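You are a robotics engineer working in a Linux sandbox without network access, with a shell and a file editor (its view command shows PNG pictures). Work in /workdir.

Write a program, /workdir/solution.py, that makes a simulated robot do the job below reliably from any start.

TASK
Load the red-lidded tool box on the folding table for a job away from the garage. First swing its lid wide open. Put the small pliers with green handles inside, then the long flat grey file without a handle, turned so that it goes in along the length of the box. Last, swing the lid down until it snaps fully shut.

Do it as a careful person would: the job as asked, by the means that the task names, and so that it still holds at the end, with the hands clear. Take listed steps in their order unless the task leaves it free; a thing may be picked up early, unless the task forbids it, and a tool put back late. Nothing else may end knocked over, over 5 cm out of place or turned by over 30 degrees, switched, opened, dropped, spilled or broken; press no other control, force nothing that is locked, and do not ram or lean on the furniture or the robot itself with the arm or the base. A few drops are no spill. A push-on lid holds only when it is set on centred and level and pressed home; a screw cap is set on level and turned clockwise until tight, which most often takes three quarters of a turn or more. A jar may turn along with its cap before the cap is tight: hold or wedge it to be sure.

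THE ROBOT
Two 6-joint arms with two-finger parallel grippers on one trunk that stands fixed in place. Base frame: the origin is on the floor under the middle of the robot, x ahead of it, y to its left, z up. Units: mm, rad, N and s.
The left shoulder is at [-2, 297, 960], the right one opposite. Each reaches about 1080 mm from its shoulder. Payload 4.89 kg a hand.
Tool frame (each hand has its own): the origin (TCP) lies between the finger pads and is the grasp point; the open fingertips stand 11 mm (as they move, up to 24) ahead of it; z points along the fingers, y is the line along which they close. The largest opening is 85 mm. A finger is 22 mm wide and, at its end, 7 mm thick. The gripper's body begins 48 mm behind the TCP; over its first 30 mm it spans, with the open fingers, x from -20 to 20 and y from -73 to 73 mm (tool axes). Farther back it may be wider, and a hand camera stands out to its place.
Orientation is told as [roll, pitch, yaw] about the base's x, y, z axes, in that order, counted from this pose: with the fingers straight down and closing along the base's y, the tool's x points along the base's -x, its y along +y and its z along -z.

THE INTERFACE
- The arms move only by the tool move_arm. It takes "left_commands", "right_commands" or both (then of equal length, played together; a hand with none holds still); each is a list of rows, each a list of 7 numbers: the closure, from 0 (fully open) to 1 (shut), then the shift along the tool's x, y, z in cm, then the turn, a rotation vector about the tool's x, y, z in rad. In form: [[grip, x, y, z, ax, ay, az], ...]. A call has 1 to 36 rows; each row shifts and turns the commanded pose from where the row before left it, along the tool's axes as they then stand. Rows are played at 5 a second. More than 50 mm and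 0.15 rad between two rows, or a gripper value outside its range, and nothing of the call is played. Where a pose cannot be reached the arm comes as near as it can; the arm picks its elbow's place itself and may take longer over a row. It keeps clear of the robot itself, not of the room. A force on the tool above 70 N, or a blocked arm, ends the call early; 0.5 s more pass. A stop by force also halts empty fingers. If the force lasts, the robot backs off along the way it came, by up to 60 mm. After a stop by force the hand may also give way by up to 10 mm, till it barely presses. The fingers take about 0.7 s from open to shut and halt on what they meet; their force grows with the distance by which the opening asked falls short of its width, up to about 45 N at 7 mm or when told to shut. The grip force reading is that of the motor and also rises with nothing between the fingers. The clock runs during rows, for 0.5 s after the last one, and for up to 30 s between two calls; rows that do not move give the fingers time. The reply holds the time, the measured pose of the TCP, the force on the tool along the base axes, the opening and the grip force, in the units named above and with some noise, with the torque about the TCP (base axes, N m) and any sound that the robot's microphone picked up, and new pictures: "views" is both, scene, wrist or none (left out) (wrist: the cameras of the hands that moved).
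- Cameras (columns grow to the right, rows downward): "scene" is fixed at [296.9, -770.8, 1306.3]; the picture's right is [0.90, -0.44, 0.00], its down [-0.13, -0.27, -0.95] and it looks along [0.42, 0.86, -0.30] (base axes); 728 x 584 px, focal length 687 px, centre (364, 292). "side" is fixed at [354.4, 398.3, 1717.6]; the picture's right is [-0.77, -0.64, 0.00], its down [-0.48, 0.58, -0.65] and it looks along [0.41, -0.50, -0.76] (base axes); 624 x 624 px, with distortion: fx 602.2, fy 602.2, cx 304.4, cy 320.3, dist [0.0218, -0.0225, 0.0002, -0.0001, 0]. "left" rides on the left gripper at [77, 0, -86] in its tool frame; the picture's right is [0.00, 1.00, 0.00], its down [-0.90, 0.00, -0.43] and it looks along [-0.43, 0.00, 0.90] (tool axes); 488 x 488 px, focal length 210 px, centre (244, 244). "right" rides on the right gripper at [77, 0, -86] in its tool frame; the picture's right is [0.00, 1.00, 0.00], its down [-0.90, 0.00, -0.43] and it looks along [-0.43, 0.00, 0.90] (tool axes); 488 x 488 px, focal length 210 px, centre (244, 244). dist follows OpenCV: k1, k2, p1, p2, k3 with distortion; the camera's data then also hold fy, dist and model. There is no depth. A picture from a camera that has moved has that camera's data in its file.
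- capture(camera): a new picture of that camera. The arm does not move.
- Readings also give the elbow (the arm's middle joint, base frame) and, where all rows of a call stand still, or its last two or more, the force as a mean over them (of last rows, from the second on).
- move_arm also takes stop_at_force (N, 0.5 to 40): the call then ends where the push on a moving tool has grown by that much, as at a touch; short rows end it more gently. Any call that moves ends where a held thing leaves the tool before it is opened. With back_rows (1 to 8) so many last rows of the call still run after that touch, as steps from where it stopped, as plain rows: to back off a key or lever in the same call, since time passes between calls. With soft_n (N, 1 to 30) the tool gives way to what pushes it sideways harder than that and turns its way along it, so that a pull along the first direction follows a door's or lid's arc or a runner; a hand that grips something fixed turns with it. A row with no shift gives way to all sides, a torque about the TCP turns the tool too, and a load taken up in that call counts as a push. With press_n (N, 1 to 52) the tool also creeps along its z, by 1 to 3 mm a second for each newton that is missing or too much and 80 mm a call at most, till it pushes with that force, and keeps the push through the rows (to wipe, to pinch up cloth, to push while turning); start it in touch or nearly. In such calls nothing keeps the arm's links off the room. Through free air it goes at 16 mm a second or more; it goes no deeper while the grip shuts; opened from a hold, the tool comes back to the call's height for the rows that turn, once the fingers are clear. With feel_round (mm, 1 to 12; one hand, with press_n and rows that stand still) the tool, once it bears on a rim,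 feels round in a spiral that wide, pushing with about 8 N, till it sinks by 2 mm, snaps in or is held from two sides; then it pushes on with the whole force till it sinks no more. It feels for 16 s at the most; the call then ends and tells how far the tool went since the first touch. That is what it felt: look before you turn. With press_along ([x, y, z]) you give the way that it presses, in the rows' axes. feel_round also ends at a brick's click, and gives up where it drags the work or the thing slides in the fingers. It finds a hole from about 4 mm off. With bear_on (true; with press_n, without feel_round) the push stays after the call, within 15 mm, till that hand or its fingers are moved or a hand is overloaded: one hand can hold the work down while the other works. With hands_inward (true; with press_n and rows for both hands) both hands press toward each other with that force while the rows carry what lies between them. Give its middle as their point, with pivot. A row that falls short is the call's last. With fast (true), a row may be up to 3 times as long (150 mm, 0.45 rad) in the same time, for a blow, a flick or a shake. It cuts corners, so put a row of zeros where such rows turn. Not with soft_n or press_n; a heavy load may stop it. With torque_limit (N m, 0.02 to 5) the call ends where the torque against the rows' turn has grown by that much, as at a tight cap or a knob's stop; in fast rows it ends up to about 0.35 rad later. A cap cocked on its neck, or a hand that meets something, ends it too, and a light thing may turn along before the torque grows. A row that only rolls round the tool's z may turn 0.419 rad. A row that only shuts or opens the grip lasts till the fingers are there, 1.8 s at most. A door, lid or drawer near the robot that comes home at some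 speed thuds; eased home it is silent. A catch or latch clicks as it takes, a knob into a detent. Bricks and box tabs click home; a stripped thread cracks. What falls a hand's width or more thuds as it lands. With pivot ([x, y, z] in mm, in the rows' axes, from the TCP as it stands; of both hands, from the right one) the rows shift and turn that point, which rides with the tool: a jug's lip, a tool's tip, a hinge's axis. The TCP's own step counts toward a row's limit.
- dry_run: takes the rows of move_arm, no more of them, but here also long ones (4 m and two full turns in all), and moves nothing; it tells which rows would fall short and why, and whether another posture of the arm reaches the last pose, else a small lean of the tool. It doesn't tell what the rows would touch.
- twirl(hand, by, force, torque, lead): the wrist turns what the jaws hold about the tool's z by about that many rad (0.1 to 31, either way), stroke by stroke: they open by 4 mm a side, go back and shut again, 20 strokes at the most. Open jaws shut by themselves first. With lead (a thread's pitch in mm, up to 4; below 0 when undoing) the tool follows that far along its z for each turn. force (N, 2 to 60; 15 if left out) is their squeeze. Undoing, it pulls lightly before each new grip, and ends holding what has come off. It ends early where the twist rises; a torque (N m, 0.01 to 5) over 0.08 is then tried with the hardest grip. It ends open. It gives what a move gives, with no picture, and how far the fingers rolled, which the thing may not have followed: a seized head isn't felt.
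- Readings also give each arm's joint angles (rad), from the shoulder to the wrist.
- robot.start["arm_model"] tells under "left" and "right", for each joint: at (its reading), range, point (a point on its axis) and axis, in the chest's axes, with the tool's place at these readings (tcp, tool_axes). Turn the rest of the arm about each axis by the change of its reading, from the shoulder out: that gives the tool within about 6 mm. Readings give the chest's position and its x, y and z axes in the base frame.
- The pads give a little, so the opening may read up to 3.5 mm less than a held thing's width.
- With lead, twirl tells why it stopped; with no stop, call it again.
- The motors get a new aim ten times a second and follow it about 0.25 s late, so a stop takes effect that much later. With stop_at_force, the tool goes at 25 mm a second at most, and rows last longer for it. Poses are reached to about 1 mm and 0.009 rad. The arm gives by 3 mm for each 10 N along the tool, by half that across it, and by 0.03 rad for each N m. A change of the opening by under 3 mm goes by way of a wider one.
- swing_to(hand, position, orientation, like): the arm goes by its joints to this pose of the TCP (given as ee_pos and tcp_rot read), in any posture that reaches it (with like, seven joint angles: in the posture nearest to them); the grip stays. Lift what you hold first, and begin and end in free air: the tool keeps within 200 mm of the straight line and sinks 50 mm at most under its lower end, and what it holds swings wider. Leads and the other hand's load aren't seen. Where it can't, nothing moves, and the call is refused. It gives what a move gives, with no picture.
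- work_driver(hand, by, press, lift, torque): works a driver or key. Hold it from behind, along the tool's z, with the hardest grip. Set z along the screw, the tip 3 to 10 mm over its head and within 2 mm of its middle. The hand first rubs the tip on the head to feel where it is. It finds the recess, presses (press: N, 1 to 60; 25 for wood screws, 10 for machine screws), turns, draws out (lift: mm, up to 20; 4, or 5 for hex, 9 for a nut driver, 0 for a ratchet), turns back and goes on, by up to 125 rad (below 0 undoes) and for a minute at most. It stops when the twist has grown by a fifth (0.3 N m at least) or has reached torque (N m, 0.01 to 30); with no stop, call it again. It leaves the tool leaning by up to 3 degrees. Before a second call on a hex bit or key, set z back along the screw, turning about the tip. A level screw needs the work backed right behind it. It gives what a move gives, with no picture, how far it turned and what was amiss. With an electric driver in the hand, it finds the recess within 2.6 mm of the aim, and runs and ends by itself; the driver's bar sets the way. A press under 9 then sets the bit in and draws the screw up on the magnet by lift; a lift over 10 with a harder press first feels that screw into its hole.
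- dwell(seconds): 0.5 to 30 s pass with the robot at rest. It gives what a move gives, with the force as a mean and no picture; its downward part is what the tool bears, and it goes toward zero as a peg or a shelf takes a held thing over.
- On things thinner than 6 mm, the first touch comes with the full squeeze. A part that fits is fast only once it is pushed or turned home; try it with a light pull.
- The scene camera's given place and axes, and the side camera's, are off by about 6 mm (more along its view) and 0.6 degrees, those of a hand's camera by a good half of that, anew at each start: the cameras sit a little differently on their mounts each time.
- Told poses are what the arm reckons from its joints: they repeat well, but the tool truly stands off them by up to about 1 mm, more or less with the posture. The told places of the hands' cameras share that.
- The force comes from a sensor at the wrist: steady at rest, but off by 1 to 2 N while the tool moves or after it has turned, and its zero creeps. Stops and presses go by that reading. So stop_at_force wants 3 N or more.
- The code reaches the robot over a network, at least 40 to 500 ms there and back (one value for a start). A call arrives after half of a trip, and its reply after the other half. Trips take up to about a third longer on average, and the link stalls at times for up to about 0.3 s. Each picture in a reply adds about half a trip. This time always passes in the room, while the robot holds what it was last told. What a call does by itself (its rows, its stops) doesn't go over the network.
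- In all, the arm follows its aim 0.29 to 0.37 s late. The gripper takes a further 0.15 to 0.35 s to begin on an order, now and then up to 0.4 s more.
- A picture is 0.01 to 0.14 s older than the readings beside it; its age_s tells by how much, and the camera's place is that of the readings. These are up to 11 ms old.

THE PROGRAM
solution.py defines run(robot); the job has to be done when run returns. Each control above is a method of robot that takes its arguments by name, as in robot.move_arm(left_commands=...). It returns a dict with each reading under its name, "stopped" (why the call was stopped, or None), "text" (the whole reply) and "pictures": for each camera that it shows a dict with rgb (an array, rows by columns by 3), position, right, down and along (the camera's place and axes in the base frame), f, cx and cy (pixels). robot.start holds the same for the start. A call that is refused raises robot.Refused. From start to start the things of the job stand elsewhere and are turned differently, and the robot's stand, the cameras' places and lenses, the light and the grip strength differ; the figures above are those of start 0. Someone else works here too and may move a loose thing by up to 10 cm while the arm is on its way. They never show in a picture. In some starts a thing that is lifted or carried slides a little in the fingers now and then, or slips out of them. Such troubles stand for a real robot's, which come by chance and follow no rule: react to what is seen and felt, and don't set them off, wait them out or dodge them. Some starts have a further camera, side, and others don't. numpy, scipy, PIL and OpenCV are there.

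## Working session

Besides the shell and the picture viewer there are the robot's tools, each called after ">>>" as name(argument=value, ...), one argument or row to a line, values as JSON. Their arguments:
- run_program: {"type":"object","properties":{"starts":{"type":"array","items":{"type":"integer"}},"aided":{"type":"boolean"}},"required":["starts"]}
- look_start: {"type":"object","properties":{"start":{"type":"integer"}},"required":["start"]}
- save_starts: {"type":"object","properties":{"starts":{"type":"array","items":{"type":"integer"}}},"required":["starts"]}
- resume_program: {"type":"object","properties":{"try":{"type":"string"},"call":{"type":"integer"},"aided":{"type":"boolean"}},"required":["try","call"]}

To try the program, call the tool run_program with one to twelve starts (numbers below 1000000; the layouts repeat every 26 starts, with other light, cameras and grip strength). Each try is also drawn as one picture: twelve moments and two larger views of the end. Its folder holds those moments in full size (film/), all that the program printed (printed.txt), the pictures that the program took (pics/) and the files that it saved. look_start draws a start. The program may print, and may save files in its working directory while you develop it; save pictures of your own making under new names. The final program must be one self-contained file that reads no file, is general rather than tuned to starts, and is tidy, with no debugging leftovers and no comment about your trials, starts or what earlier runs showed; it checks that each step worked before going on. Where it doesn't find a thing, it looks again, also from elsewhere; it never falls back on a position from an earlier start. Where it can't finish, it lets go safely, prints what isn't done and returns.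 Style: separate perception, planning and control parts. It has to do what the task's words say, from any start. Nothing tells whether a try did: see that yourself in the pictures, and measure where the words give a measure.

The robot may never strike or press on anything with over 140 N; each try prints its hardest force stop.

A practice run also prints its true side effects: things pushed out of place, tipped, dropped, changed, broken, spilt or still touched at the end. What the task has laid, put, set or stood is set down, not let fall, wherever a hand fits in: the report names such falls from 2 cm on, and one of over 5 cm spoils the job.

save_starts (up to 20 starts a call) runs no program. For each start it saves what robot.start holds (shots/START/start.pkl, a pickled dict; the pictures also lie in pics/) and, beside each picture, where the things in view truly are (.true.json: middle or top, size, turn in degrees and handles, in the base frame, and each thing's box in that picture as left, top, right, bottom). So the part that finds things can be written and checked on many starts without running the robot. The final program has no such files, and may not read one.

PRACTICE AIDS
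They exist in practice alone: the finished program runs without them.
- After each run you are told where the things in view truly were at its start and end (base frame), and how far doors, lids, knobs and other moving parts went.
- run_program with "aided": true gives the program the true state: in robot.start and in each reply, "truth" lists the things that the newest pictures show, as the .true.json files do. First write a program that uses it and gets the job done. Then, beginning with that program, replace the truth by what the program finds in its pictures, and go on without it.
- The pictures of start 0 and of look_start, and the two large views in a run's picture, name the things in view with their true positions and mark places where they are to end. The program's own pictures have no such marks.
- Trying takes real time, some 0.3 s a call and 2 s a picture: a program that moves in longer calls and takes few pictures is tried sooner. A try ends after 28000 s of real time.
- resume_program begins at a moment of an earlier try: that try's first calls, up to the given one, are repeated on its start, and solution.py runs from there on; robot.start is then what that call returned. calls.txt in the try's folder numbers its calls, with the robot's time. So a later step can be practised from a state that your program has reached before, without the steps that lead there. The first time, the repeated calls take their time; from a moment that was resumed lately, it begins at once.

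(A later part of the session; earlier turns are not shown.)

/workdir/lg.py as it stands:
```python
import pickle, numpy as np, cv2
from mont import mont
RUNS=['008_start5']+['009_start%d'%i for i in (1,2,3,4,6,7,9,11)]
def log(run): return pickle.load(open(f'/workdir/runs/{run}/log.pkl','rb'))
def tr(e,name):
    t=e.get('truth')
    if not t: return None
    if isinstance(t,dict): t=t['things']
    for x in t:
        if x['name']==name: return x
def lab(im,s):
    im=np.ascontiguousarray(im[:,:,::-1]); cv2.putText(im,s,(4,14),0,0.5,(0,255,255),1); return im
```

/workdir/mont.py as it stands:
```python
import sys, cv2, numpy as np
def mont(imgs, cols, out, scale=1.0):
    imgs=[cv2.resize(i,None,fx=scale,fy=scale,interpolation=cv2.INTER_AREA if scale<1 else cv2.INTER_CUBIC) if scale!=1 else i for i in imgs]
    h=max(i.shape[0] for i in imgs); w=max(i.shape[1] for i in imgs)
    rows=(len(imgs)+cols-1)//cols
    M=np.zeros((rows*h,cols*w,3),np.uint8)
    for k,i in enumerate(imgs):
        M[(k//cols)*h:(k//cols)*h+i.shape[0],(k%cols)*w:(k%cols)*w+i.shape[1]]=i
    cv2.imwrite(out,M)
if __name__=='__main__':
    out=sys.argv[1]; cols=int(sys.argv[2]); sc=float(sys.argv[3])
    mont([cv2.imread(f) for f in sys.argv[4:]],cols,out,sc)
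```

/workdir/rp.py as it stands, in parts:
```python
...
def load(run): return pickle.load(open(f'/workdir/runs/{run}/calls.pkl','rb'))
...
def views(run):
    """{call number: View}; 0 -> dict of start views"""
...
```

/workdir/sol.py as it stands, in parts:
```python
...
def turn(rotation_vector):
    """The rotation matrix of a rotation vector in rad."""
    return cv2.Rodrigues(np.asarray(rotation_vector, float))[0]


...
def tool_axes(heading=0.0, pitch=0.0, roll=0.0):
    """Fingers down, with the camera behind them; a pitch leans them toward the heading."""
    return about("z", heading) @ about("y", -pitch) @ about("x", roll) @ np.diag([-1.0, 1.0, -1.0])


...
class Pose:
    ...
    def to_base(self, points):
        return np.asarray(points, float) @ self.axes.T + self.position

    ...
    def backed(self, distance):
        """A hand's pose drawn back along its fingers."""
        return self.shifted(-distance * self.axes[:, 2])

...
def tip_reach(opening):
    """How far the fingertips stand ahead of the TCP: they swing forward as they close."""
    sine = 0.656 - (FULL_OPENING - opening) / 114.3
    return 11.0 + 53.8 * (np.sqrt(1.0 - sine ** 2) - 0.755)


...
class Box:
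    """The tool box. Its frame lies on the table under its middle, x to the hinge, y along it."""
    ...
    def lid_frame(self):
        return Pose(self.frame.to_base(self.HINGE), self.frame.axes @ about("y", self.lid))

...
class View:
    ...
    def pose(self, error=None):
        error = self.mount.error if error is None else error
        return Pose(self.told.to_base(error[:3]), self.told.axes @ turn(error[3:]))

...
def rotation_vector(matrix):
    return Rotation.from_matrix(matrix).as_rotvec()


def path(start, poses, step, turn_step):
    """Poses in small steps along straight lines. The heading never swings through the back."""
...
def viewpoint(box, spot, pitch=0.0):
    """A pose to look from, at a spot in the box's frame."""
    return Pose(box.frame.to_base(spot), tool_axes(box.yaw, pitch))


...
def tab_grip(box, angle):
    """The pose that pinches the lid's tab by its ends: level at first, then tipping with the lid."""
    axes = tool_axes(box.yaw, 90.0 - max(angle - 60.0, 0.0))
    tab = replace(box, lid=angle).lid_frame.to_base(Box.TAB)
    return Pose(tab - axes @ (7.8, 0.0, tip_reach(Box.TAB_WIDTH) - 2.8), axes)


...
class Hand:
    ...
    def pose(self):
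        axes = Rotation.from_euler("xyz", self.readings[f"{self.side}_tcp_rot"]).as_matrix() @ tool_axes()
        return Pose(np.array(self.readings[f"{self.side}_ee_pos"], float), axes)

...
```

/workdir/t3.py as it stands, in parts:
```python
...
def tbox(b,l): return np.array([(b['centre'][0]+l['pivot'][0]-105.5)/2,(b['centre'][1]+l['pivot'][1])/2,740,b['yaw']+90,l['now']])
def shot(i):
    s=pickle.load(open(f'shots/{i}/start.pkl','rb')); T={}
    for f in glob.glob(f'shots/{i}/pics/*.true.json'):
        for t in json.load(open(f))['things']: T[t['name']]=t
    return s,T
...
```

```bash
cd /workdir && cat > t13.py <<'EOF'
from rp import *
V=views('011_start31')
mont([lab(V[i].picture['rgb'][...,:3].copy(),str(i)) for i in (42,70,72,74)],2,'v/a.png')
EOF
python3 t13.py; python3 -c "
import pickle
s,c=pickle.load(open('runs/011_start31/calls.pkl','rb'))
print(c[69][2]['truth'])
print(c[64][2]['text'])
print(s['arm_model'])
"
```

```text
[{'name': 'tool box lid', 'centre': [1003.0, -51.0, 958.0], 'handles': [[994.0, -51.0, 1070.0]], 'moves': 'turns', 'axis': [0.0, 1.0, 0.0], 'pivot': [934.0, -50.0, 865.0], 'now': 105.0, 'shut_open': [0.0, 105.0]}, {'name': 'small pliers', 'centre': [857.0, 3.0, 751.0], 'size': [136.0, 33.0, 12.0], 'yaw': 90.0, 'tilt': 0, 'foot_top_z': [745.0, 757.0]}, {'name': 'tool box', 'centre': [828.0, -50.0, 802.0], 'size': [400.0, 208.0, 123.0], 'yaw': -90.0, 'tilt': 0, 'foot_top_z': [740.0, 864.0]}, {'name': 'flat file', 'centre': [756.0, -46.0, 747.0], 'size': [253.0, 25.0, 4.0], 'yaw': -94.0, 'tilt': 0, 'foot_top_z': [744.0, 749.0]}, {'name': 'small pliers handle', 'centre': [873.0, 13.0, 751.0], 'handles': [[1272.0, 1357.0, 13.0]], 'moves': 'turns', 'axis': [0.0, 0.0, 1.0], 'pivot': [861.0, -38.0, 751.0], 'now': -1.3, 'shut_open': [0.0,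 -28.0]}, {'name': 'flange gasket', 'centre': [966.0, 98.0, 740.0], 'size': [48.0, 51.0, 1.0], 'yaw': 180.0, 'tilt': 0, 'foot_top_z': [740.0, 741.0]}, {'name': 'cover gasket', 'centre': [1002.0, 61.0, 741.0], 'size': [168.0, 233.0, 1.0], 'yaw': 180.0, 'tilt': 0, 'foot_top_z': [740.0, 742.0]}, {'name': 'thirteen millimetre spanner', 'centre': [836.0, 230.0, 744.0], 'size': [131.0, 27.0, 9.0], 'yaw': 92.0, 'tilt': 0, 'foot_top_z': [740.0, 749.0]}, {'name': 'fifteen millimetre spanner', 'centre': [788.0, 239.0, 745.0], 'size': [166.0, 31.0, 10.0], 'yaw': 110.0, 'tilt': 0, 'foot_top_z': [740.0, 750.0]}, {'name': 'eleven millimetre spanner', 'centre': [745.0, 257.0, 744.0], 'size': [113.0, 22.0, 8.0], 'yaw': -72.0, 'tilt': 0, 'foot_top_z': [740.0, 748.0]}, {'name': 'long bolt', 'centre': [1025.0, 190.0, 747.0], 'size': [147.0, 16.0, 19.0], 'yaw': -6.0, 'tilt': 2, 'foot_top_z': [735.0, 759.0]}, {'name': 'medium case bolt', 'centre': [1001.0, 237.0, 745.0], 'size': [42.0, 13.0, 13.0], 'yaw': 99.0, 'tilt': 4, 'foot_top_z': [738.0, 753.0]}]
clock: 140.6
left_ee_pos: [380.4, 382.6, 1252.3]
left_tcp_rot: [0.0, 0.002, -0.002]
left_force: [-4.2, -1.0, 0.1]
left_torque: [0.07, -0.48, -0.06]
left_opening: 85.2
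left_grasp_force: 0.0
left_joint angles: [-0.307, -0.408, 0.0, 1.602, 1.192, 1.573, -0.309]
left_elbow: [-98.1, 362.1, 1349.9]
right_ee_pos: [777.6, -34.1, 925.1]
right_tcp_rot: [0.0, -0.01, 1.567]
right_force: [-1.4, 0.9, 1.2]
right_torque: [-0.08, -0.14, -0.01]
right_opening: 0.0
right_grasp_force: 17.2
right_joint angles: [0.325, 0.848, 0.0, 0.915, 1.765, 1.56, -1.243]
right_elbow: [360.2, -312.0, 1241.2]
right joints allow a turn about the tool's z of: [4.189, -1.745]
chest position: [-0.9, 0.6, 960.0]
chest axes: [[1.0, 0.0001, 0.0012], [-0.0001, 1.0, -0.0006], [-0.0012, 0.0006, 1.0]]
stopped in row 15 (right hand): the held thing left the tool; the commanded pose is now the measured one
{'left': {'at': [0.1761, -0.18239, 0.0, 1.39731, 1.21615, 1.5708, 0.17401], 'range': [[-2.96706, 2.96706], [-1.65806, 1.95477], [0.0, 0.0], [0.03491, 2.86234], [-1.15192, 4.76475], [-2.96706, 2.96706], [-3.05433, 3.05433]], 'point': [[60.0, 420.0, 0.0], [35.8, 284.1, 0.0], [35.8, 284.1, 0.0], [-17.1, 426.6, 418.0], [344.7, 362.3, 554.5], [322.4, 237.2, 554.5], [421.0, 219.7, 454.6]], 'axis': [[0.0, 0.0, -1.0], [0.1751, 0.9845, 0.0], [0.0, 0.0, 0.0], [0.1751, 0.9845, 0.0], [-0.1751, -0.9845, 0.0], [0.9845, -0.1751, 0.0012], [-0.0012, 0.0002, 1.0]], 'slides': [False, False, False, False, False, False, False], 'tcp': [421.2, 219.7, 312.6], 'tool_axes': [[-1.0, 0.002, -0.0012], [0.002, 1.0, -0.0002], [0.0012, -0.0002, -1.0]]}, 'right': {'at': [0.21136, -0.148, 0.0, 1.3652, 1.21999, 1.56957, 0.21363], 'range': [[-2.96706, 2.96706], [-1.65806, 1.95477], [0.0, 0.0], [0.03491, 2.86234], [-1.15192, 4.76475], [-2.96706, 2.96706], [-3.05433, 3.05433]], 'point': [[60.0, -420.0, 0.0], [31.0, -285.1, 0.0], [31.0, -285.1, 0.0], [-2.7, -426.3, 420.4], [356.8, -349.1, 556.1], [330.2, -225.0, 556.1],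 [428.2, -203.8, 456.4]], 'axis': [[0.0, 0.0, 1.0], [-0.2099, 0.9777, 0.0], [0.0, 0.0, 0.0], [-0.2099, 0.9777, 0.0], [0.2099, -0.9777, 0.0], [-0.9777, -0.2099, -0.0028], [0.0024, 0.0018, -1.0]], 'slides': [False, False, False, False, False, False, False], 'tcp': [428.5, -203.5, 314.3], 'tool_axes': [[-1.0, 0.0022, -0.0024], [0.0022, 1.0, 0.0018], [0.0024, 0.0018, -1.0]]}}
```

View /workdir/v/a.png

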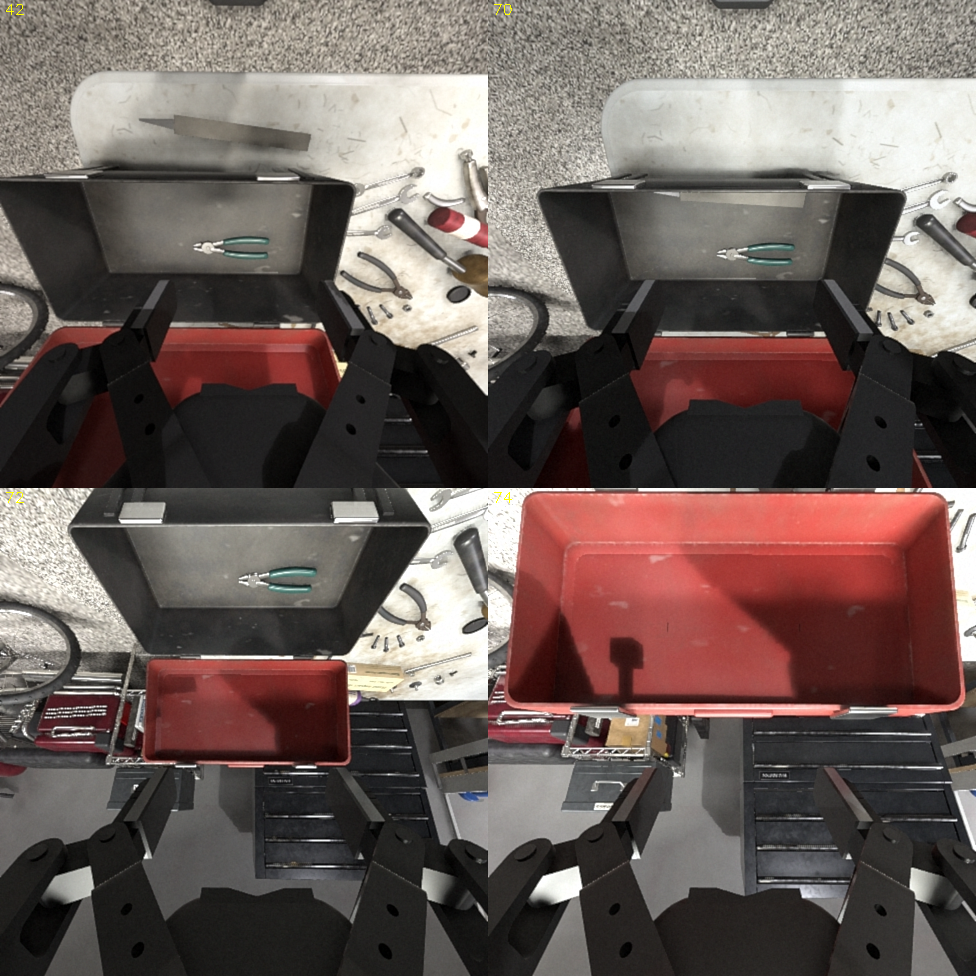

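```bash
cd /workdir && grep -h "in=True" runs/011_start*/log.txt runs/010_start*/log.txt; cat runs/011_start41/log.txt | cut -c1-200; python3 t12.py 011_start27 011_start28 011_start31 011_start33 011_start37
```

```text
   SEE pliers in=True q=0.72/0.45 (array([808.4, -29.9]), 91) err [ 4.6 -1.1] -0.1
   SEE file in=True q=0.82/0.45 (array([ 758.4, -114.4]), 90) err [-1.6  1.8] -1.0
   SEE pliers in=True q=0.75/0.45 (array([808.5, -41.5]), 90) err [ 3.1 -0.7] -0.6
   SEE file in=True q=0.84/0.45 (array([758.3, -86. ]), 90) err [-1.   1.3] 0.3
   SEE pliers in=True q=0.80/0.45 (array([863.5,  13.2]), 89) err [ 0.9 -1.4] -0.7
   SEE file in=True q=0.50/0.45 (array([ 888.6, -215.6]), -1) err [185.  144.2] -86.6
   SEE pliers in=True q=0.77/0.45 (array([818. ,  10.9]), 92) err [ 4.5 -6.4] 0.7
   SEE file in=True q=0.85/0.45 (array([767.8, -34.4]), 89) err [-0.6  2.8] -0.6
   SEE pliers in=True q=0.75/0.45 (array([809.9, -44.1]), 91) err [ 2.5 -0.9] 0.3
   SEE file in=True q=0.82/0.45 (array([ 761.6, -103.4]), 89) err [1.4 0.6] -0.6
1 locate_box/use/park t=2.6 l n=7 p=[379.9, 379.5, 1249.8] F=[-0.6, -0.1, 0.0] o=85.3  
2 locate_box/look_from t=7.3 r n=9 p=[591.0, -186.1, 1136.7] F=[-1.0, 0.4, 0.9] o=85.3  
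3 locate_box/look_from capture 
4 locate_box/look_from t=11.3 r n=8 p=[561.9, -187.2, 988.3] F=[-0.3, 1.9, -2.4] o=85.3  
5 locate_box/look_from capture 
6 locate_box/look_from t=14.5 r n=8 p=[559.5, -188.5, 887.7] F=[0.0, 1.4, -4.1] o=85.3  
7 locate_box/look_from t=15.7 r n=2 p=[559.6, -187.6, 887.5] F=[0.5, 1.7, -4.1] o=85.3  
8 locate_box/look_from t=20.1 r n=13 p=[591.1, -185.4, 1137.2] F=[-0.2, -0.5, -0.1] o=85.3  
9 locate_box/look_from capture 
10 locate_box/look_from t=24.1 r n=8 p=[561.8, -188.3, 987.5] F=[0.2, 0.9, -1.8] o=85.3  
11 locate_box/look_from capture 
12 locate_box/look_from t=27.2 r n=8 p=[561.1, -187.3, 887.9] F=[-0.9, 2.5, -3.9] o=85.3  
13 locate_box/look_from t=28.4 r n=2 p=[561.0, -186.5, 887.0] F=[-0.9, 2.3, -4.1] o=85.3  
14 locate_box/look_from t=33.0 r n=13 p=[589.6, -186.1, 1138.3] F=[-0.7, -0.4, -0.3] o=85.3  
15 locate_box/look_from capture 
16 locate_box/look_from t=37.7 r n=8 p=[562.8, -187.5, 987.3] F=[-0.2, 0.5, -2.8] o=85.3  
17 locate_box/look_from capture 
18 locate_box/look_from t=41.1 r n=8 p=[559.9, -187.5, 888.1] F=[-0.3, 2.6, -4.5] o=85.3  
19 locate_box/look_from t=42.2 r n=2 p=[560.9, -186.8, 888.0] F=[-0.3, 2.0, -4.1] o=85.3  
20 park t=45.9 r n=13 p=[378.4, -378.1, 1250.2] F=[0.3, 0.5, -0.4] o=85.3  
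011_start27
 L 0.81 [-3.  -0.6  4.2  0.5 -0.8  1. ]|0.87 [-3.7 -0.7  3.9  0.4 -1.2  0.7]|0.85 [-3.2 -0.4  4.1  0.3 -1.3  0. ]|
 R 0.90 [-1.7  1.7  5.2 -0.4 -0.1 -0.1]|0.90 [-1.4  1.7  5.3 -0.4  0.   0.5]|0.90 [-1.7  1.3  5.1 -0.3 -0.5 -0. ]|0.92 [-1.6  1.3  5.3 -0.3 -0.2  0.1]|
011_start28
 L 0.87 [ 0.8  3.6  4.8 -0.6  0.5 -0.1]|0.87 [ 0.9  2.9  5.3 -0.4  0.6 -0.3]|
 R 0.96 [ 5.6 -0.9  1.6  0.1  2.7  2.2]|1.00 [ 5.6 -0.6  2.2  0.1  2.6  1.6]|0.98 [ 5.5 -1.1  1.7  0.1  2.7  2. ]|0.87 [ 5.4 -1.9  1.5  0.1  2.2  0.9]|
011_start31
 L 0.75 [-1.3 -1.6 -4.5  0.5  0.2  1.7]|0.90 [-1.7 -1.6 -4.6  0.6 -0.6 -0.6]|0.90 [-1.4 -1.4 -4.9  0.6 -0.6 -0.8]|
 R 0.96 [-4.   0.9  4.4 -0.  -1.3  0.1]|0.98 [-3.8  1.2  4.4 -0.1 -1.2  0.3]|0.98 [-3.8  1.   4.5 -0.1 -1.1  0.1]|0.98 [-4.1  0.9  4.3 -0.3 -1.7 -0.9]|
011_start33
 L 0.88 [-2.2 -2.4  6.3  0.6 -0.4  2.2]|0.87 [-2.1 -2.3  6.5  0.7 -0.2  2.7]|0.88 [-2.3 -2.3  7.6  0.8 -0.3  2.5]|0.88 [-2.2 -2.3  7.6  0.7 -0.5  2.1]|
 R 0.81 [ 1.9 -2.1 -7.   0.4  0.6 -0. ]|0.98 [ 2.2 -2.  -7.1  0.4  0.1 -1.6]|0.98 [ 2.2 -2.1 -6.9  0.4  0.4 -0.9]|0.96 [ 2.1 -1.7 -7.5  0.2  0.3 -0.9]|
011_start37
 L 0.65 [-0.   4.4  4.2 -1.3 -0.3 -0.8]|0.88 [-0.4  4.   4.3 -1.1 -0.3  0. ]|
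 R 0.90 [ 1.1 -0.3 -0.   0.2  2.   5.1]|1.00 [ 1.5 -0.1  0.5  0.2  2.3  5. ]|1.00 [ 1.  -0.   0.3  0.1  2.6  6.3]|1.00 [ 1.2 -0.3 -0.3 -0.1  2.2  4.9]|
```

```bash
cd /workdir && cat t3.py | head -30; cat > ik.py <<'EOF'
from sol import *
def fk(M,q):
    R=np.eye(3); t=np.zeros(3)
    for a,p,ax,qq in zip(M['at'],M['point'],M['axis'],q):
        Rj=turn(np.array(ax)*(qq-a)); p=np.array(p)
        t=t+R@(p-Rj@p); R=R@Rj
    return Pose(R@M['tcp']+t+(0,0,960),R@np.array(M['tool_axes']).T)
def ik(M,pose,q0,limit=True):
    idx=[0,1,3,4,5,6]; rg=np.array(M['range'])[idx]
    def full(x): q=np.zeros(7); q[idx]=x; return q
    def res(x):
        f=fk(M,full(x)); return np.r_[f.position-pose.position,200*rotation_vector(f.axes.T@pose.axes)]
    r=least_squares(res,np.clip(np.array(q0)[idx],rg[:,0]+1e-3,rg[:,1]-1e-3),bounds=(rg[:,0],rg[:,1]) if limit else (-np.inf,np.inf))
    q=full(r.x); marg=np.minimum(r.x-rg[:,0],rg[:,1]-r.x)
    return q,np.linalg.norm(r.fun),marg.min(),idx[marg.argmin()]
def follow(M,poses,q=None,limit=False):
    q=M['at'] if q is None else q; out=[]
    for p in poses:
        for s in path(fk(M,q),[p],150,0.4)[1:]: q,e,m,j=ik(M,s,q,limit)
        out.append((q,e,m,j))
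    return out
EOF
cat > t14.py <<'EOF'
from t3 import *
from ik import *
np.set_printoptions(suppress=True,linewidth=200,precision=2)
for i in range(26):
    s,T=shot(i); tb=tbox(T['tool box'],T['tool box lid']); box=Box(*tb[:4],0.)
    M=s['arm_model']['right']
    g=tab_grip(box,0)
    def g2(p,back): 
        axes=tool_axes(box.yaw,p); tab=box.lid_frame.to_base(Box.TAB)
        return Pose(tab - axes @ (7.8, 0.0, tip_reach(Box.TAB_WIDTH) - 2.8), axes).backed(back)
    o=follow(M,[viewpoint(box,(-200,0,250),45),g.backed(80),g.backed(40),g,tab_grip(box,10),g2(80,80),g2(80,0),g2(85,80),g2(85,0),tab_grip(box,60),tab_grip(box,105),tab_grip(box,105).backed(80)])
    print(i,tb[:2].round(),' '.join(f'{m:.2f}j{j}'+('' if e<1 else f'(e{e:.0f})') for q,e,m,j in o))
EOF
timeout 500 python3 -u t14.py
```

```text
import time, glob, json
from sol import *
from lg import *
def tool(r,side): return Pose(np.array(r[side+'_ee_pos'],float),Rotation.from_euler('xyz',r[side+'_tcp_rot']).as_matrix()@np.diag([-1.,1,-1]))
def mkview(r,name,mounts,cal=True):
    if name in('left','right'):
        v=View(r['pictures'][name],mounts[name],tool(r,name),r[name+'_opening'])
        if cal and v.opening>84: mounts[name].calibrate(v)
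        return v
    return View(r['pictures'][name])
def tbox(b,l): return np.array([(b['centre'][0]+l['pivot'][0]-105.5)/2,(b['centre'][1]+l['pivot'][1])/2,740,b['yaw']+90,l['now']])
def shot(i):
    s=pickle.load(open(f'shots/{i}/start.pkl','rb')); T={}
    for f in glob.glob(f'shots/{i}/pics/*.true.json'):
        for t in json.load(open(f))['things']: T[t['name']]=t
    return s,T
if __name__=='__main__':
  for i in range(26):
    s,T=shot(i); M={'left':Mount(),'right':Mount()}
    t=time.time(); V=[mkview(s,n,M) for n in s['pictures']]
    b=find_box(V); tb=tbox(T['tool box'],T['tool box lid'])
    b2=find_box([v for v,n in zip(V,s['pictures']) if n!='side'])
    print(i,len(V),M['left'].calibrated,M['right'].calibrated,None if b is None else np.round(b.numbers-tb,1),None if b2 is None else np.round(b2.numbers-tb,1),round(time.time()-t,1))
0 [ 825. -102.] 0.84j3 0.20j4 0.28j4 0.35j4 0.40j4 0.46j4 0.57j4 0.32j4 0.45j4 0.82j4 0.63j3 0.83j3
1 [ 775. -102.] 0.73j3 0.12j4 0.18j4 0.26j4 0.31j4 0.38j4 0.48j4 0.24j4 0.36j4 0.74j4 0.91j3 1.05j3
2 [ 775. -102.] 0.73j3 0.12j4 0.18j4 0.26j4 0.31j4 0.38j4 0.48j4 0.24j4 0.36j4 0.74j4 0.91j3 1.05j3
3 [775. -52.] 0.83j3 0.21j4 0.28j4 0.34j4 0.39j4 0.48j4 0.57j4 0.34j4 0.45j4 0.79j4 0.79j3 0.95j3
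4 [ 825. -102.] 0.84j3 0.20j4 0.27j4 0.35j4 0.40j4 0.46j4 0.56j4 0.32j4 0.45j4 0.82j4 0.64j3 0.83j3
5 [825. -52.] 0.94j3 0.29j4 0.36j4 0.43j4 0.48j4 0.55j4 0.65j4 0.42j4 0.53j4 0.87j4 0.46j3 0.70j3
6 [775. -52.] 0.83j3 0.21j4 0.28j4 0.34j4 0.39j4 0.48j4 0.57j4 0.34j4 0.45j4 0.79j4 0.80j3 0.95j3
7 [775. -52.] 0.83j3 0.22j4 0.28j4 0.34j4 0.39j4 0.48j4 0.57j4 0.34j4 0.45j4 0.79j4 0.80j3 0.95j3
8 [ 775. -152.] 0.65j3 0.02j4 0.10j4 0.18j4 0.24j4 0.28j4 0.40j4 0.14j4 0.28j4 0.69j4 1.01j3 1.14j3
9 [ 775. -102.] 0.73j3 0.12j4 0.18j4 0.26j4 0.31j4 0.38j4 0.48j4 0.24j4 0.36j4 0.74j4 0.91j3 1.05j3
10 [ 825. -102.] 0.84j3 0.20j4 0.27j4 0.35j4 0.40j4 0.46j4 0.56j4 0.32j4 0.45j4 0.82j4 0.64j3 0.83j3
11 [ 775. -102.] 0.73j3 0.12j4 0.18j4 0.26j4 0.31j4 0.38j4 0.48j4 0.24j4 0.36j4 0.74j4 0.91j3 1.05j3
12 [ 775. -152.] 0.65j3 0.02j4 0.10j4 0.18j4 0.24j4 0.28j4 0.40j4 0.14j4 0.28j4 0.69j4 1.01j3 1.14j3
13 [ 775. -102.] 0.73j3 0.12j4 0.18j4 0.26j4 0.31j4 0.38j4 0.48j4 0.24j4 0.36j4 0.74j4 0.91j3 1.06j3
14 [ 775. -152.] 0.65j3 0.02j4 0.10j4 0.18j4 0.24j4 0.28j4 0.40j4 0.14j4 0.28j4 0.69j4 1.01j3 1.14j3
15 [ 761. -178.] 0.55j3 -0.11j4 -0.01j4 0.08j4 0.15j4 0.15j4 0.30j4 0.01j4 0.19j4 0.64j4 1.10j3 1.23j3
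16 [ 825. -152.] 0.76j3 0.12j4 0.20j4 0.28j4 0.34j4 0.37j4 0.49j4 0.24j4 0.38j4 0.77j4 0.75j3 0.93j3
17 [ 804. -121.] 0.75j3 0.12j4 0.19j4 0.27j4 0.33j4 0.37j4 0.49j4 0.24j4 0.38j4 0.76j4 0.80j3 0.97j3
18 [775. -52.] 0.83j3 0.22j4 0.28j4 0.34j4 0.40j4 0.48j4 0.57j4 0.34j4 0.45j4 0.80j4 0.79j3 0.95j3
19 [ 775. -152.] 0.65j3 0.02j4 0.10j4 0.18j4 0.24j4 0.28j4 0.40j4 0.14j4 0.28j4 0.69j4 1.01j3 1.14j3
20 [ 775. -102.] 0.73j3 0.12j4 0.18j4 0.26j4 0.31j4 0.38j4 0.48j4 0.24j4 0.36j4 0.74j4 0.91j3 1.06j3
21 [ 825. -102.] 0.84j3 0.20j4 0.27j4 0.35j4 0.40j4 0.46j4 0.57j4 0.32j4 0.45j4 0.82j4 0.64j3 0.83j3
22 [ 775. -102.] 0.74j3 0.12j4 0.19j4 0.26j4 0.32j4 0.38j4 0.48j4 0.24j4 0.37j4 0.74j4 0.91j3 1.05j3
23 [757. -80.] 0.75j3 0.15j4 0.21j4 0.27j4 0.33j4 0.42j4 0.50j4 0.28j4 0.39j4 0.74j4 0.95j3 1.08j3
24 [ 825. -102.] 0.84j3 0.20j4 0.28j4 0.35j4 0.40j4 0.46j4 0.57j4 0.32j4 0.45j4 0.82j4 0.63j3 0.83j3
25 [775. -52.] 0.83j3 0.22j4 0.28j4 0.34j4 0.40j4 0.48j4 0.57j4 0.34j4 0.45j4 0.80j4 0.79j3 0.95j3
```

```bash
cd /workdir && cat t11.py; python3 t11.py 011_start27 011_start28 011_start31 011_start33 011_start37; grep -h "swing_lid" runs/011_start{27,28,33,37}/log.txt | grep -v "capture\|check" | cut -c1-150
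```

```text
from rp import *
for run in sys.argv[1:]:
    start,calls=load(run); who=[l.split()[1] for l in open(f'/workdir/runs/{run}/log.txt') if l[0].isdigit()]
    C=tp(start,'right'); print(run)
    for i,(name,kw,r) in enumerate(calls,1):
        if name=='move_arm' and 'right_commands' in kw:
            p,R=C.position,C.axes
            for w in kw['right_commands']: p=p+R@np.array(w[1:4])*10; R=R@turn(w[4:])
            C=Pose(p,R); M=tp(r,'right')
            if 'lid' in who[i-1] and i<19: print(i,who[i-1][-22:],M.position,'meas-cmd',M.position-C.position,rotation_vector(M.axes@C.axes.T)*1000,r['right_force'],r['right_torque'],r['right_grasp_force'])
            if r['stopped']: C=M
011_start27
8 ab/check_box/look_from [ 570.4 -102.1  877.6] meas-cmd [-0.1  0.7 -0.3] [0.7 5.2 4.9] [-2.9, -6.3, -0.4] [0.06, -0.17, 0.86] 0.1
10 open_lid/swing_lid [ 611.  -103.8  878.7] meas-cmd [0.2 0.3 0.3] [-3.2  1.   3.8] [-3.4, -7.0, -1.0] [0.02, -0.25, 0.98] 0.2
11 en_lid/swing_lid/creep [ 651.  -102.7  878. ] meas-cmd [0.4 0.6 0.4] [-2.3  2.5  2.7] [-0.6, 0.6, 0.0] [0.0, -0.01, -0.1] 0.0
12 /swing_lid/set_opening [ 651.  -102.7  878.1] meas-cmd [0.4 0.6 0.5] [-0.9  4.   1.7] [0.4, 0.5, -0.4] [0.07, -0.06, -0.43] 24.5
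13 open_lid/swing_lid [ 668.1 -103.   958. ] meas-cmd [0.4 0.4 0.3] [-0.5  2.2  2.6] [0.4, 1.7, -1.7] [0.13, 0.18, -0.48] 25.0
14 open_lid/swing_lid [ 768.6 -102.6 1066.4] meas-cmd [-0.5  0.2  0.9] [-0.  -0.9 -0.6] [-1.3, -0.4, 1.4] [-0.06, -0.04, 0.18] 25.0
15 open_lid/swing_lid [ 925.  -101.4 1092.1] meas-cmd [ 0.2 -0.4  4.3] [ -3.3 -11.2  -4.4] [4.2, 1.2, 5.4] [-0.33, 0.09, -0.28] 25.2
16 /swing_lid/set_opening [ 925.5 -101.3 1092. ] meas-cmd [ 0.7 -0.3  4.2] [-3.3 -6.2 -4.4] [1.7, 2.9, 0.3] [-0.28, 0.23, -0.32] 0.0
17 open_lid/swing_lid [ 864.7 -101.1 1141.1] meas-cmd [-0.7  0.4 -0.3] [ 1.3 -1.2  3.8] [2.0, 2.8, 0.5] [-0.26, 0.28, -0.27] 0.0
18 ab/check_box/look_from [ 879.8 -101.3 1142.6] meas-cmd [-0.2  0.4 -0.5] [-2.2  2.2  0.2] [2.0, 3.4, -0.7] [-0.36, 0.19, -0.36] 0.0
011_start28
8 ab/check_box/look_from [ 570.4 -102.4  878.6] meas-cmd [-1.   0.4 -0.1] [ 1.6  2.7 -1.1] [0.9, 3.1, 1.4] [0.07, 0.13, -0.49] 0.1
10 open_lid/swing_lid [ 611.7 -101.8  878.5] meas-cmd [-0.4  0.2 -0. ] [0.8 1.1 2.4] [0.2, 3.4, 0.9] [0.05, 0.07, -0.54] 0.1
11 en_lid/swing_lid/creep [ 651.7 -101.5  878.6] meas-cmd [0.2 0.5 0.3] [ 0.5 -0.6  0. ] [0.3, -0.2, -0.1] [0.01, -0.02, 0.03] 0.1
12 /swing_lid/set_opening [ 651.5 -101.5  878.4] meas-cmd [-0.   0.5  0.1] [ 0.2 -0.6 -4. ] [1.6, 0.1, 0.3] [0.14, 0.03, -0.54] 27.1
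13 open_lid/swing_lid [ 669.3 -101.7  958.6] meas-cmd [ 0.4  0.5 -0.1] [-0.6  3.2  3.6] [2.2, -0.1, -3.7] [-0.05, -0.01, 0.31] 27.0
14 open_lid/swing_lid [ 769.6 -102.1 1065.5] meas-cmd [ 0.2  0.6 -1. ] [0.2 3.  4.1] [1.1, 1.5, -3.1] [-0.01, -0.02, 0.24] 26.7
15 open_lid/swing_lid [ 924. -102. 1090.] meas-cmd [-0.4  1.1 -0.9] [0.2 2.8 2.7] [0.3, 0.0, -5.3] [0.2, -0.07, 0.15] 26.8
16 /swing_lid/set_opening [ 924.5 -102.3 1089.9] meas-cmd [ 0.1  0.8 -1. ] [1.6 2.8 3.2] [0.4, -1.5, -0.3] [0.15, 0.03, 0.18] 0.2
17 open_lid/swing_lid [ 864.  -102.3 1142.8] meas-cmd [-0.8  0.5 -1.4] [1.6 2.8 3.2] [0.0, -1.4, -0.9] [0.13, -0.06, 0.16] 0.0
18 ab/check_box/look_from [ 880.1 -102.  1143.6] meas-cmd [-0.5  0.4 -1.2] [-3.4  1.2  0.8] [0.2, -1.5, -0.6] [0.11, -0.01, 0.15] 0.0
011_start31
8 ab/check_box/look_from [621.3 -50.7 877.6] meas-cmd [ 0.7 -0.7  0.5] [ 3.2 -0.7  0.1] [0.2, 2.6, 3.0] [-0.11, 0.48, -0.38] 0.1
10 open_lid/swing_lid [661.3 -49.7 877.7] meas-cmd [ 0.5 -0.7  0.7] [3.9 1.  2.6] [-0.1, 3.1, 2.8] [-0.1, 0.44, -0.43] 0.1
11 en_lid/swing_lid/creep [701.4 -49.9 876.8] meas-cmd [ 0.5 -0.7  0.1] [ 2.1 -2.4 -1.9] [0.2, -0.4, 0.1] [-0.01, 0.03, 0.06] 0.0
12 /swing_lid/set_opening [701.3 -50.1 877.7] meas-cmd [ 0.4 -0.9  1. ] [ 2.6 -2.6 -5.9] [0.8, -1.3, 0.7] [-0.01, -0.06, -0.3] 20.6
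13 open_lid/swing_lid [718.5 -49.3 957.9] meas-cmd [-0.4 -0.6  1.1] [-0.   0.1 -7.4] [-2.3, -1.7, -1.9] [0.02, 0.02, -0.15] 20.4
14 open_lid/swing_lid [ 820.3  -49.7 1068.2] meas-cmd [-0.6 -0.8  4.1] [-3.9 -7.3 -6.8] [-2.4, -2.4, 4.7] [-0.14, 0.07, -0.25] 20.3
15 open_lid/swing_lid [ 976.   -50.4 1094.1] meas-cmd [ 0.3 -1.4 10.8] [ -5.2 -19.5  -4.8] [4.3, -2.1, 11.8] [-0.06, -0.2, 0.22] 20.7
16 /swing_lid/set_opening [ 976.8  -50.  1094. ] meas-cmd [ 1.1 -1.  10.7] [ -6.5 -19.5  -4.3] [0.6, -1.9, -1.6] [0.21, -0.14, 0.17] 0.0
17 open_lid/swing_lid [ 916.6  -49.6 1137.7] meas-cmd [-0.1 -0.2  0.4] [-0.5 -1.5 -2.6] [0.8, -1.1, -1.4] [0.15, -0.08, 0.09] 0.1
18 open_lid/swing_lid [ 916.7  -49.7 1147.1] meas-cmd [-0.1 -0.1  0.7] [ 0.1 -1.5 -2.9] [0.8, -1.2, -0.9] [0.17, -0.04, 0.09] 0.1
011_start33
8 ab/check_box/look_from [571.6 -50.5 878.3] meas-cmd [0.1 0.4 0.8] [ 1.8 -0.3  0.9] [2.0, 4.0, 2.7] [0.01, 0.33, -0.49] 0.1
10 open_lid/swing_lid [611.4 -48.8 877.8] meas-cmd [-0.   0.8  0.8] [ 1.  -0.2  2.4] [1.5, 3.7, 2.8] [-0.02, 0.35, -0.48] 0.0
11 en_lid/swing_lid/creep [651.6 -50.4 877.2] meas-cmd [0.1 0.3 0.2] [-0.7  0.4  3.9] [0.3, 0.7, -0.5] [0.0, -0.07, -0.08] 0.1
12 /swing_lid/set_opening [651.3 -50.7 877.2] meas-cmd [-0.2 -0.   0.2] [-0.6  0.7 -1.1] [0.0, -0.1, -0.1] [0.18, 0.02, -0.7] 42.3
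13 open_lid/swing_lid [675.  -49.5 971.6] meas-cmd [-0.8  0.7  0.3] [-6.2  4.5 -7.6] [-1.6, -1.1, -1.4] [-0.27, -0.02, -0.73] 41.8
14 open_lid/swing_lid [ 784.4  -51.6 1074.8] meas-cmd [-0.7  0.8  2.2] [-6.8 -6.4 -2.1] [-2.6, -0.6, 4.6] [-0.47, -0.11, -0.47] 41.3
15 open_lid/swing_lid [ 925.4  -52.7 1093.4] meas-cmd [-0.4  1.9  7.9] [ -6.8 -11.7  -0.7] [3.3, -1.3, 11.6] [-0.34, -0.3, -0.13] 41.8
16 /swing_lid/set_opening [ 925.7  -52.5 1093.4] meas-cmd [-0.1  2.1  7.9] [-8.1 -9.6 -2.1] [-0.6, -1.2, -1.1] [0.14, -0.13, 0.11] 0.1
17 open_lid/swing_lid [ 866.8  -53.7 1138.9] meas-cmd [ 0.1  0.4 -0.5] [ 4.1 -1.9 -0.8] [-0.5, -1.0, -1.5] [0.13, -0.17, 0.09] 0.0
18 open_lid/swing_lid [ 866.   -50.6 1147.3] meas-cmd [-0.   1.3  0.1] [ 2.1 -1.8  2. ] [-0.5, -1.8, -1.3] [0.18, -0.16, 0.17] 0.1
011_start37
8 ab/check_box/look_from [ 571.9 -101.2  877.6] meas-cmd [ 0.1  0.  -0.1] [-3.7 -1.1  1.1] [-2.2, -3.6, -3.5] [-0.08, -0.54, 0.56] 0.1
10 open_lid/swing_lid [ 612.2 -101.   877.6] meas-cmd [ 0.7 -0.  -0.1] [ 1.9  0.4 -1.5] [-2.4, -3.4, -3.9] [-0.08, -0.58, 0.53] 0.1
11 en_lid/swing_lid/creep [ 651.4 -101.3  877.9] meas-cmd [ 0.5 -0.2  0.1] [ 6.5  1.6 -4. ] [0.0, 0.7, 0.5] [-0.01, 0.08, -0.11] 0.1
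12 /swing_lid/set_opening [ 651.3 -101.4  877.9] meas-cmd [ 0.4 -0.3  0.1] [-1.6  6.2 -7. ] [-1.4, -0.3, 0.1] [-0.05, 0.09, 0.24] 28.5
13 open_lid/swing_lid [ 669.2 -101.   958. ] meas-cmd [0.8 0.1 0. ] [-2.3  2.5 -1.5] [1.5, -0.7, -2.1] [-0.23, 0.11, 0.33] 29.0
14 open_lid/swing_lid [ 770.2 -102.  1065.3] meas-cmd [ 0.6  0.4 -0.2] [ 0.3 -0.8  5.9] [-0.5, 0.5, 0.5] [-0.05, 0.16, 0.17] 28.5
15 open_lid/swing_lid [ 925.3 -103.9 1089.4] meas-cmd [0.7 1.  0.6] [ 0.3 -3.   2.4] [2.3, 2.7, 4.5] [0.0, 0.28, 0.1] 28.6
16 /swing_lid/set_opening [ 925.6 -103.6 1089.4] meas-cmd [1.  1.3 0.6] [-0.3 -1.   2.6] [1.5, 1.4, 2.1] [-0.1, 0.39, -0.17] 0.0
17 open_lid/swing_lid [ 865.6 -104.4 1142.5] meas-cmd [ 0.4 -0.4  0.2] [-0.3 -1.   0.6] [1.4, 2.0, 1.5] [-0.15, 0.33, -0.24] 0.1
18 ab/check_box/look_from [ 880.5 -102.7 1141.9] meas-cmd [ 0.7  0.1 -0.5] [-3.1  0.4 -4.7] [1.3, 2.0, 1.4] [-0.16, 0.3, -0.23] 0.0
10 open_lid/swing_lid t=23.5 r n=3 p=[611.0, -103.8, 878.7] F=[-3.4, -7.0, -1.0] o=85.3  
11 open_lid/swing_lid/creep t=26.3 r n=5 p=[651.0, -102.7, 878.0] F=[-0.6, 0.6, 0.0] o=85.3  
12 open_lid/swing_lid/set_opening t=28.7 r n=4 p=[651.0, -102.7, 878.1] F=[0.4, 0.5, -0.4] o=69.8  
13 open_lid/swing_lid t=31.9 r n=11 p=[668.1, -103.0, 958.0] F=[0.4, 1.7, -1.7] o=69.8  
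14 open_lid/swing_lid t=35.2 r n=11 p=[768.6, -102.6, 1066.4] F=[-1.3, -0.4, 1.4] o=69.8  
15 open_lid/swing_lid t=38.4 r n=11 p=[925.0, -101.4, 1092.1] F=[4.2, 1.2, 5.4] o=69.8  
16 open_lid/swing_lid/set_opening t=41.5 r n=4 p=[925.5, -101.3, 1092.0] F=[1.7, 2.9, 0.3] o=85.3  
17 open_lid/swing_lid t=43.1 r n=3 p=[864.7, -101.1, 1141.1] F=[2.0, 2.8, 0.5] o=85.3  
83 shut_lid/swing_lid t=193.8 r n=2 p=[910.9, -99.8, 1114.9] F=[-4.6, -2.9, 1.3] o=85.3  
84 shut_lid/swing_lid/creep t=196.7 r n=6 p=[938.9, -100.0, 1086.0] F=[-0.3, -0.1, -0.5] o=85.3  
85 shut_lid/swing_lid/set_opening t=198.9 r n=4 p=[939.1, -100.6, 1086.8] F=[0.0, -2.5, 1.6] o=69.8  
86 shut_lid/swing_lid t=202.4 r n=12 p=[772.8, -99.9, 1066.3] F=[-2.8, -9.1, 2.7] o=69.8  
87 shut_lid/swing_lid t=205.7 r n=11 p=[671.0, -98.9, 956.9] F=[-4.8, -6.4, 0.1] o=69.8  
88 shut_lid/swing_lid t=208.9 r n=11 p=[654.4, -98.8, 879.4] F=[-6.3, -3.6, 5.9] o=69.8  ['heard: click']
89 shut_lid/swing_lid/set_opening t=211.7 r n=4 p=[654.6, -98.8, 879.3] F=[-1.7, -3.6, 0.0] o=85.3  
90 shut_lid/swing_lid t=213.5 r n=4 p=[575.8, -99.5, 877.3] F=[-1.1, -3.1, -0.7] o=85.3  
10 open_lid/swing_lid t=23.7 r n=3 p=[611.7, -101.8, 878.5] F=[0.2, 3.4, 0.9] o=85.3  
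11 open_lid/swing_lid/creep t=26.8 r n=5 p=[651.7, -101.5, 878.6] F=[0.3, -0.2, -0.1] o=85.3  
12 open_lid/swing_lid/set_opening t=29.1 r n=4 p=[651.5, -101.5, 878.4] F=[1.6, 0.1, 0.3] o=69.9  
13 open_lid/swing_lid t=32.4 r n=11 p=[669.3, -101.7, 958.6] F=[2.2, -0.1, -3.7] o=69.9  
14 open_lid/swing_lid t=35.7 r n=11 p=[769.6, -102.1, 1065.5] F=[1.1, 1.5, -3.1] o=69.9  
15 open_lid/swing_lid t=39.1 r n=11 p=[924.0, -102.0, 1090.0] F=[0.3, 0.0, -5.3] o=69.9  
16 open_lid/swing_lid/set_opening t=41.5 r n=4 p=[924.5, -102.3, 1089.9] F=[0.4, -1.5, -0.3] o=85.3  
17 open_lid/swing_lid t=43.4 r n=4 p=[864.0, -102.3, 1142.8] F=[0.0, -1.4, -0.9] o=85.3  
68 shut_lid/swing_lid t=173.4 r n=3 p=[911.9, -101.9, 1114.9] F=[1.1, -1.8, 2.5] o=84.7  
69 shut_lid/swing_lid/creep t=176.3 r n=5 p=[940.3, -102.8, 1087.2] F=[0.1, 0.1, 0.0] o=84.7  
70 shut_lid/swing_lid/set_opening t=178.8 r n=4 p=[940.2, -102.7, 1087.4] F=[1.7, 0.1, 0.4] o=69.9  
71 shut_lid/swing_lid t=182.3 r n=12 p=[772.6, -102.2, 1068.5] F=[-2.3, -3.2, 7.1] o=69.9  
72 shut_lid/swing_lid t=185.7 r n=11 p=[670.6, -100.4, 957.0] F=[-5.3, -1.5, 1.3] o=69.9  
73 shut_lid/swing_lid t=189.1 r n=11 p=[656.0, -101.9, 880.9] F=[-3.5, 3.5, 12.5] o=69.9  ['heard: click']
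74 shut_lid/swing_lid/set_opening t=191.8 r n=4 p=[656.0, -101.9, 880.7] F=[0.4, 1.5, 0.9] o=85.3  
75 shut_lid/swing_lid t=193.6 r n=3 p=[577.8, -102.4, 876.2] F=[0.7, 1.6, 0.5] o=85.3  
10 open_lid/swing_lid t=20.4 r n=2 p=[611.4, -48.8, 877.8] F=[1.5, 3.7, 2.8] o=85.3  
11 open_lid/swing_lid/creep t=22.9 r n=6 p=[651.6, -50.4, 877.2] F=[0.3, 0.7, -0.5] o=85.3  
12 open_lid/swing_lid/set_opening t=25.1 r n=4 p=[651.3, -50.7, 877.2] F=[0.0, -0.1, -0.1] o=69.7  
13 open_lid/swing_lid t=28.0 r n=11 p=[675.0, -49.5, 971.6] F=[-1.6, -1.1, -1.4] o=70.0  
14 open_lid/swing_lid t=30.9 r n=11 p=[784.4, -51.6, 1074.8] F=[-2.6, -0.6, 4.6] o=70.0  
15 open_lid/swing_lid t=33.7 r n=10 p=[925.4, -52.7, 1093.4] F=[3.3, -1.3, 11.6] o=70.0  
16 open_lid/swing_lid/set_opening t=36.5 r n=4 p=[925.7, -52.5, 1093.4] F=[-0.6, -1.2, -1.1] o=85.3  
17 open_lid/swing_lid t=37.8 r n=3 p=[866.8, -53.7, 1138.9] F=[-0.5, -1.0, -1.5] o=85.3  
18 open_lid/swing_lid t=38.9 r n=2 p=[866.0, -50.6, 1147.3] F=[-0.5, -1.8, -1.3] o=85.3  
80 shut_lid/swing_lid t=167.8 r n=2 p=[914.6, -50.4, 1114.7] F=[-1.0, -1.7, -1.2] o=85.3  
81 shut_lid/swing_lid/creep t=170.3 r n=6 p=[942.5, -51.2, 1085.4] F=[0.3, 0.0, 0.1] o=85.3  
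82 shut_lid/swing_lid/set_opening t=172.5 r n=4 p=[942.8, -51.3, 1086.9] F=[-1.2, -2.0, 1.8] o=70.0  
83 shut_lid/swing_lid t=175.6 r n=12 p=[775.1, -50.8, 1067.2] F=[-1.6, -2.8, 7.4] o=70.0  
84 shut_lid/swing_lid t=178.6 r n=11 p=[674.1, -47.1, 955.6] F=[-4.4, 0.3, 2.6] o=70.0  
85 shut_lid/swing_lid t=181.5 r n=11 p=[658.8, -47.2, 880.3] F=[-2.8, 5.2, 15.0] o=70.0  ['heard: click']
86 shut_lid/swing_lid/set_opening t=184.2 r n=4 p=[658.9, -47.3, 880.3] F=[1.1, 2.0, 1.3] o=85.3  
87 shut_lid/swing_lid t=185.8 r n=4 p=[579.4, -47.4, 875.6] F=[1.9, 2.0, 1.4] o=85.3  
10 open_lid/swing_lid t=23.4 r n=2 p=[612.2, -101.0, 877.6] F=[-2.4, -3.4, -3.9] o=85.1  
11 open_lid/swing_lid/creep t=26.3 r n=5 p=[651.4, -101.3, 877.9] F=[0.0, 0.7, 0.5] o=85.1  
12 open_lid/swing_lid/set_opening t=28.7 r n=4 p=[651.3, -101.4, 877.9] F=[-1.4, -0.3, 0.1] o=70.1  
13 open_lid/swing_lid t=32.1 r n=11 p=[669.2, -101.0, 958.0] F=[1.5, -0.7, -2.1] o=70.1  
14 open_lid/swing_lid t=35.4 r n=11 p=[770.2, -102.0, 1065.3] F=[-0.5, 0.5, 0.5] o=70.1  
15 open_lid/swing_lid t=38.7 r n=11 p=[925.3, -103.9, 1089.4] F=[2.3, 2.7, 4.5] o=70.1  
16 open_lid/swing_lid/set_opening t=42.0 r n=4 p=[925.6, -103.6, 1089.4] F=[1.5, 1.4, 2.1] o=85.1  
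17 open_lid/swing_lid t=44.0 r n=4 p=[865.6, -104.4, 1142.5] F=[1.4, 2.0, 1.5] o=85.1  
86 shut_lid/swing_lid t=221.1 r n=2 p=[911.5, -104.1, 1114.8] F=[2.3, -1.2, 0.3] o=85.1  
87 shut_lid/swing_lid/creep t=224.0 r n=5 p=[938.5, -104.8, 1086.3] F=[0.2, -0.4, -1.0] o=85.1  
88 shut_lid/swing_lid/set_opening t=226.6 r n=4 p=[938.5, -104.6, 1086.3] F=[-0.8, -0.5, -0.1] o=70.1  
89 shut_lid/swing_lid t=230.1 r n=12 p=[772.7, -103.0, 1066.1] F=[-2.2, -2.0, 0.4] o=70.1  
90 shut_lid/swing_lid t=233.4 r n=11 p=[670.9, -101.8, 957.3] F=[-5.2, -1.9, -2.1] o=70.1  
91 shut_lid/swing_lid t=236.7 r n=11 p=[653.7, -101.3, 878.1] F=[-5.2, 1.0, 3.1] o=70.1  ['heard: click']
92 shut_lid/swing_lid/set_opening t=239.8 r n=4 p=[653.9, -101.5, 878.1] F=[-1.3, -1.8, -2.2] o=85.1  
93 shut_lid/swing_lid t=241.5 r n=3 p=[575.3, -101.5, 875.7] F=[-1.1, -1.5, -2.1] o=85.1  
```

```bash
cd /workdir && grep -n -B3 -A8 "q=0.36" runs/011_start33/log.txt | cut -c1-170; cat > t13.py <<'EOF'
from rp import *
V=views('011_start33')
ks=[k for k in V if k and 'come_down' in V[k].who]
print(ks)
mont([lab(V[i].picture['rgb'][...,:3].copy(),str(i)) for i in ks],2,'v/a.png')
EOF
python3 t13.py
```

```text
58-49 stow/transfer t=96.1 l n=14 p=[603.7, 282.9, 923.0] F=[2.0, 8.7, 2.8] o=38.4  
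59-50 stow/transfer/take/come_down/creep t=102.5 l n=15 p=[604.2, 282.7, 785.6] F=[0.0, 0.3, 0.3] o=38.4  
60-51 stow/transfer/take/come_down capture 
61:   SEE file in=False q=0.36/0.45 (array([592.8, 188.8]), 84) err [89.3 -7.1] -5.0
62-52 stow/transfer/set_opening t=105.4 l n=4 p=[604.2, 282.7, 785.6] F=[0.3, 0.2, 0.2] o=33.7  
63-53 stow/transfer t=107.5 l n=7 p=[603.5, 282.8, 922.9] F=[0.3, -0.1, -0.5] o=33.7  
64-54 stow/search/can_reach dry_run every row is in reach
65-55 stow/search/look_from t=110.9 l n=13 p=[583.3, 282.1, 1003.7] F=[-0.8, -4.4, -2.0] o=84.7  
66-56 stow/search/look_from capture 
67-   SEE file in=False q=0.86/0.6 (array([603.9, 279.3]), 89) err [-1.3  2.5] 0.1
68-57 stow/choose_way/can_reach dry_run every row is in reach
69-58 stow/choose_way/can_reach dry_run every row is in reach
[29, 51, 61]
```

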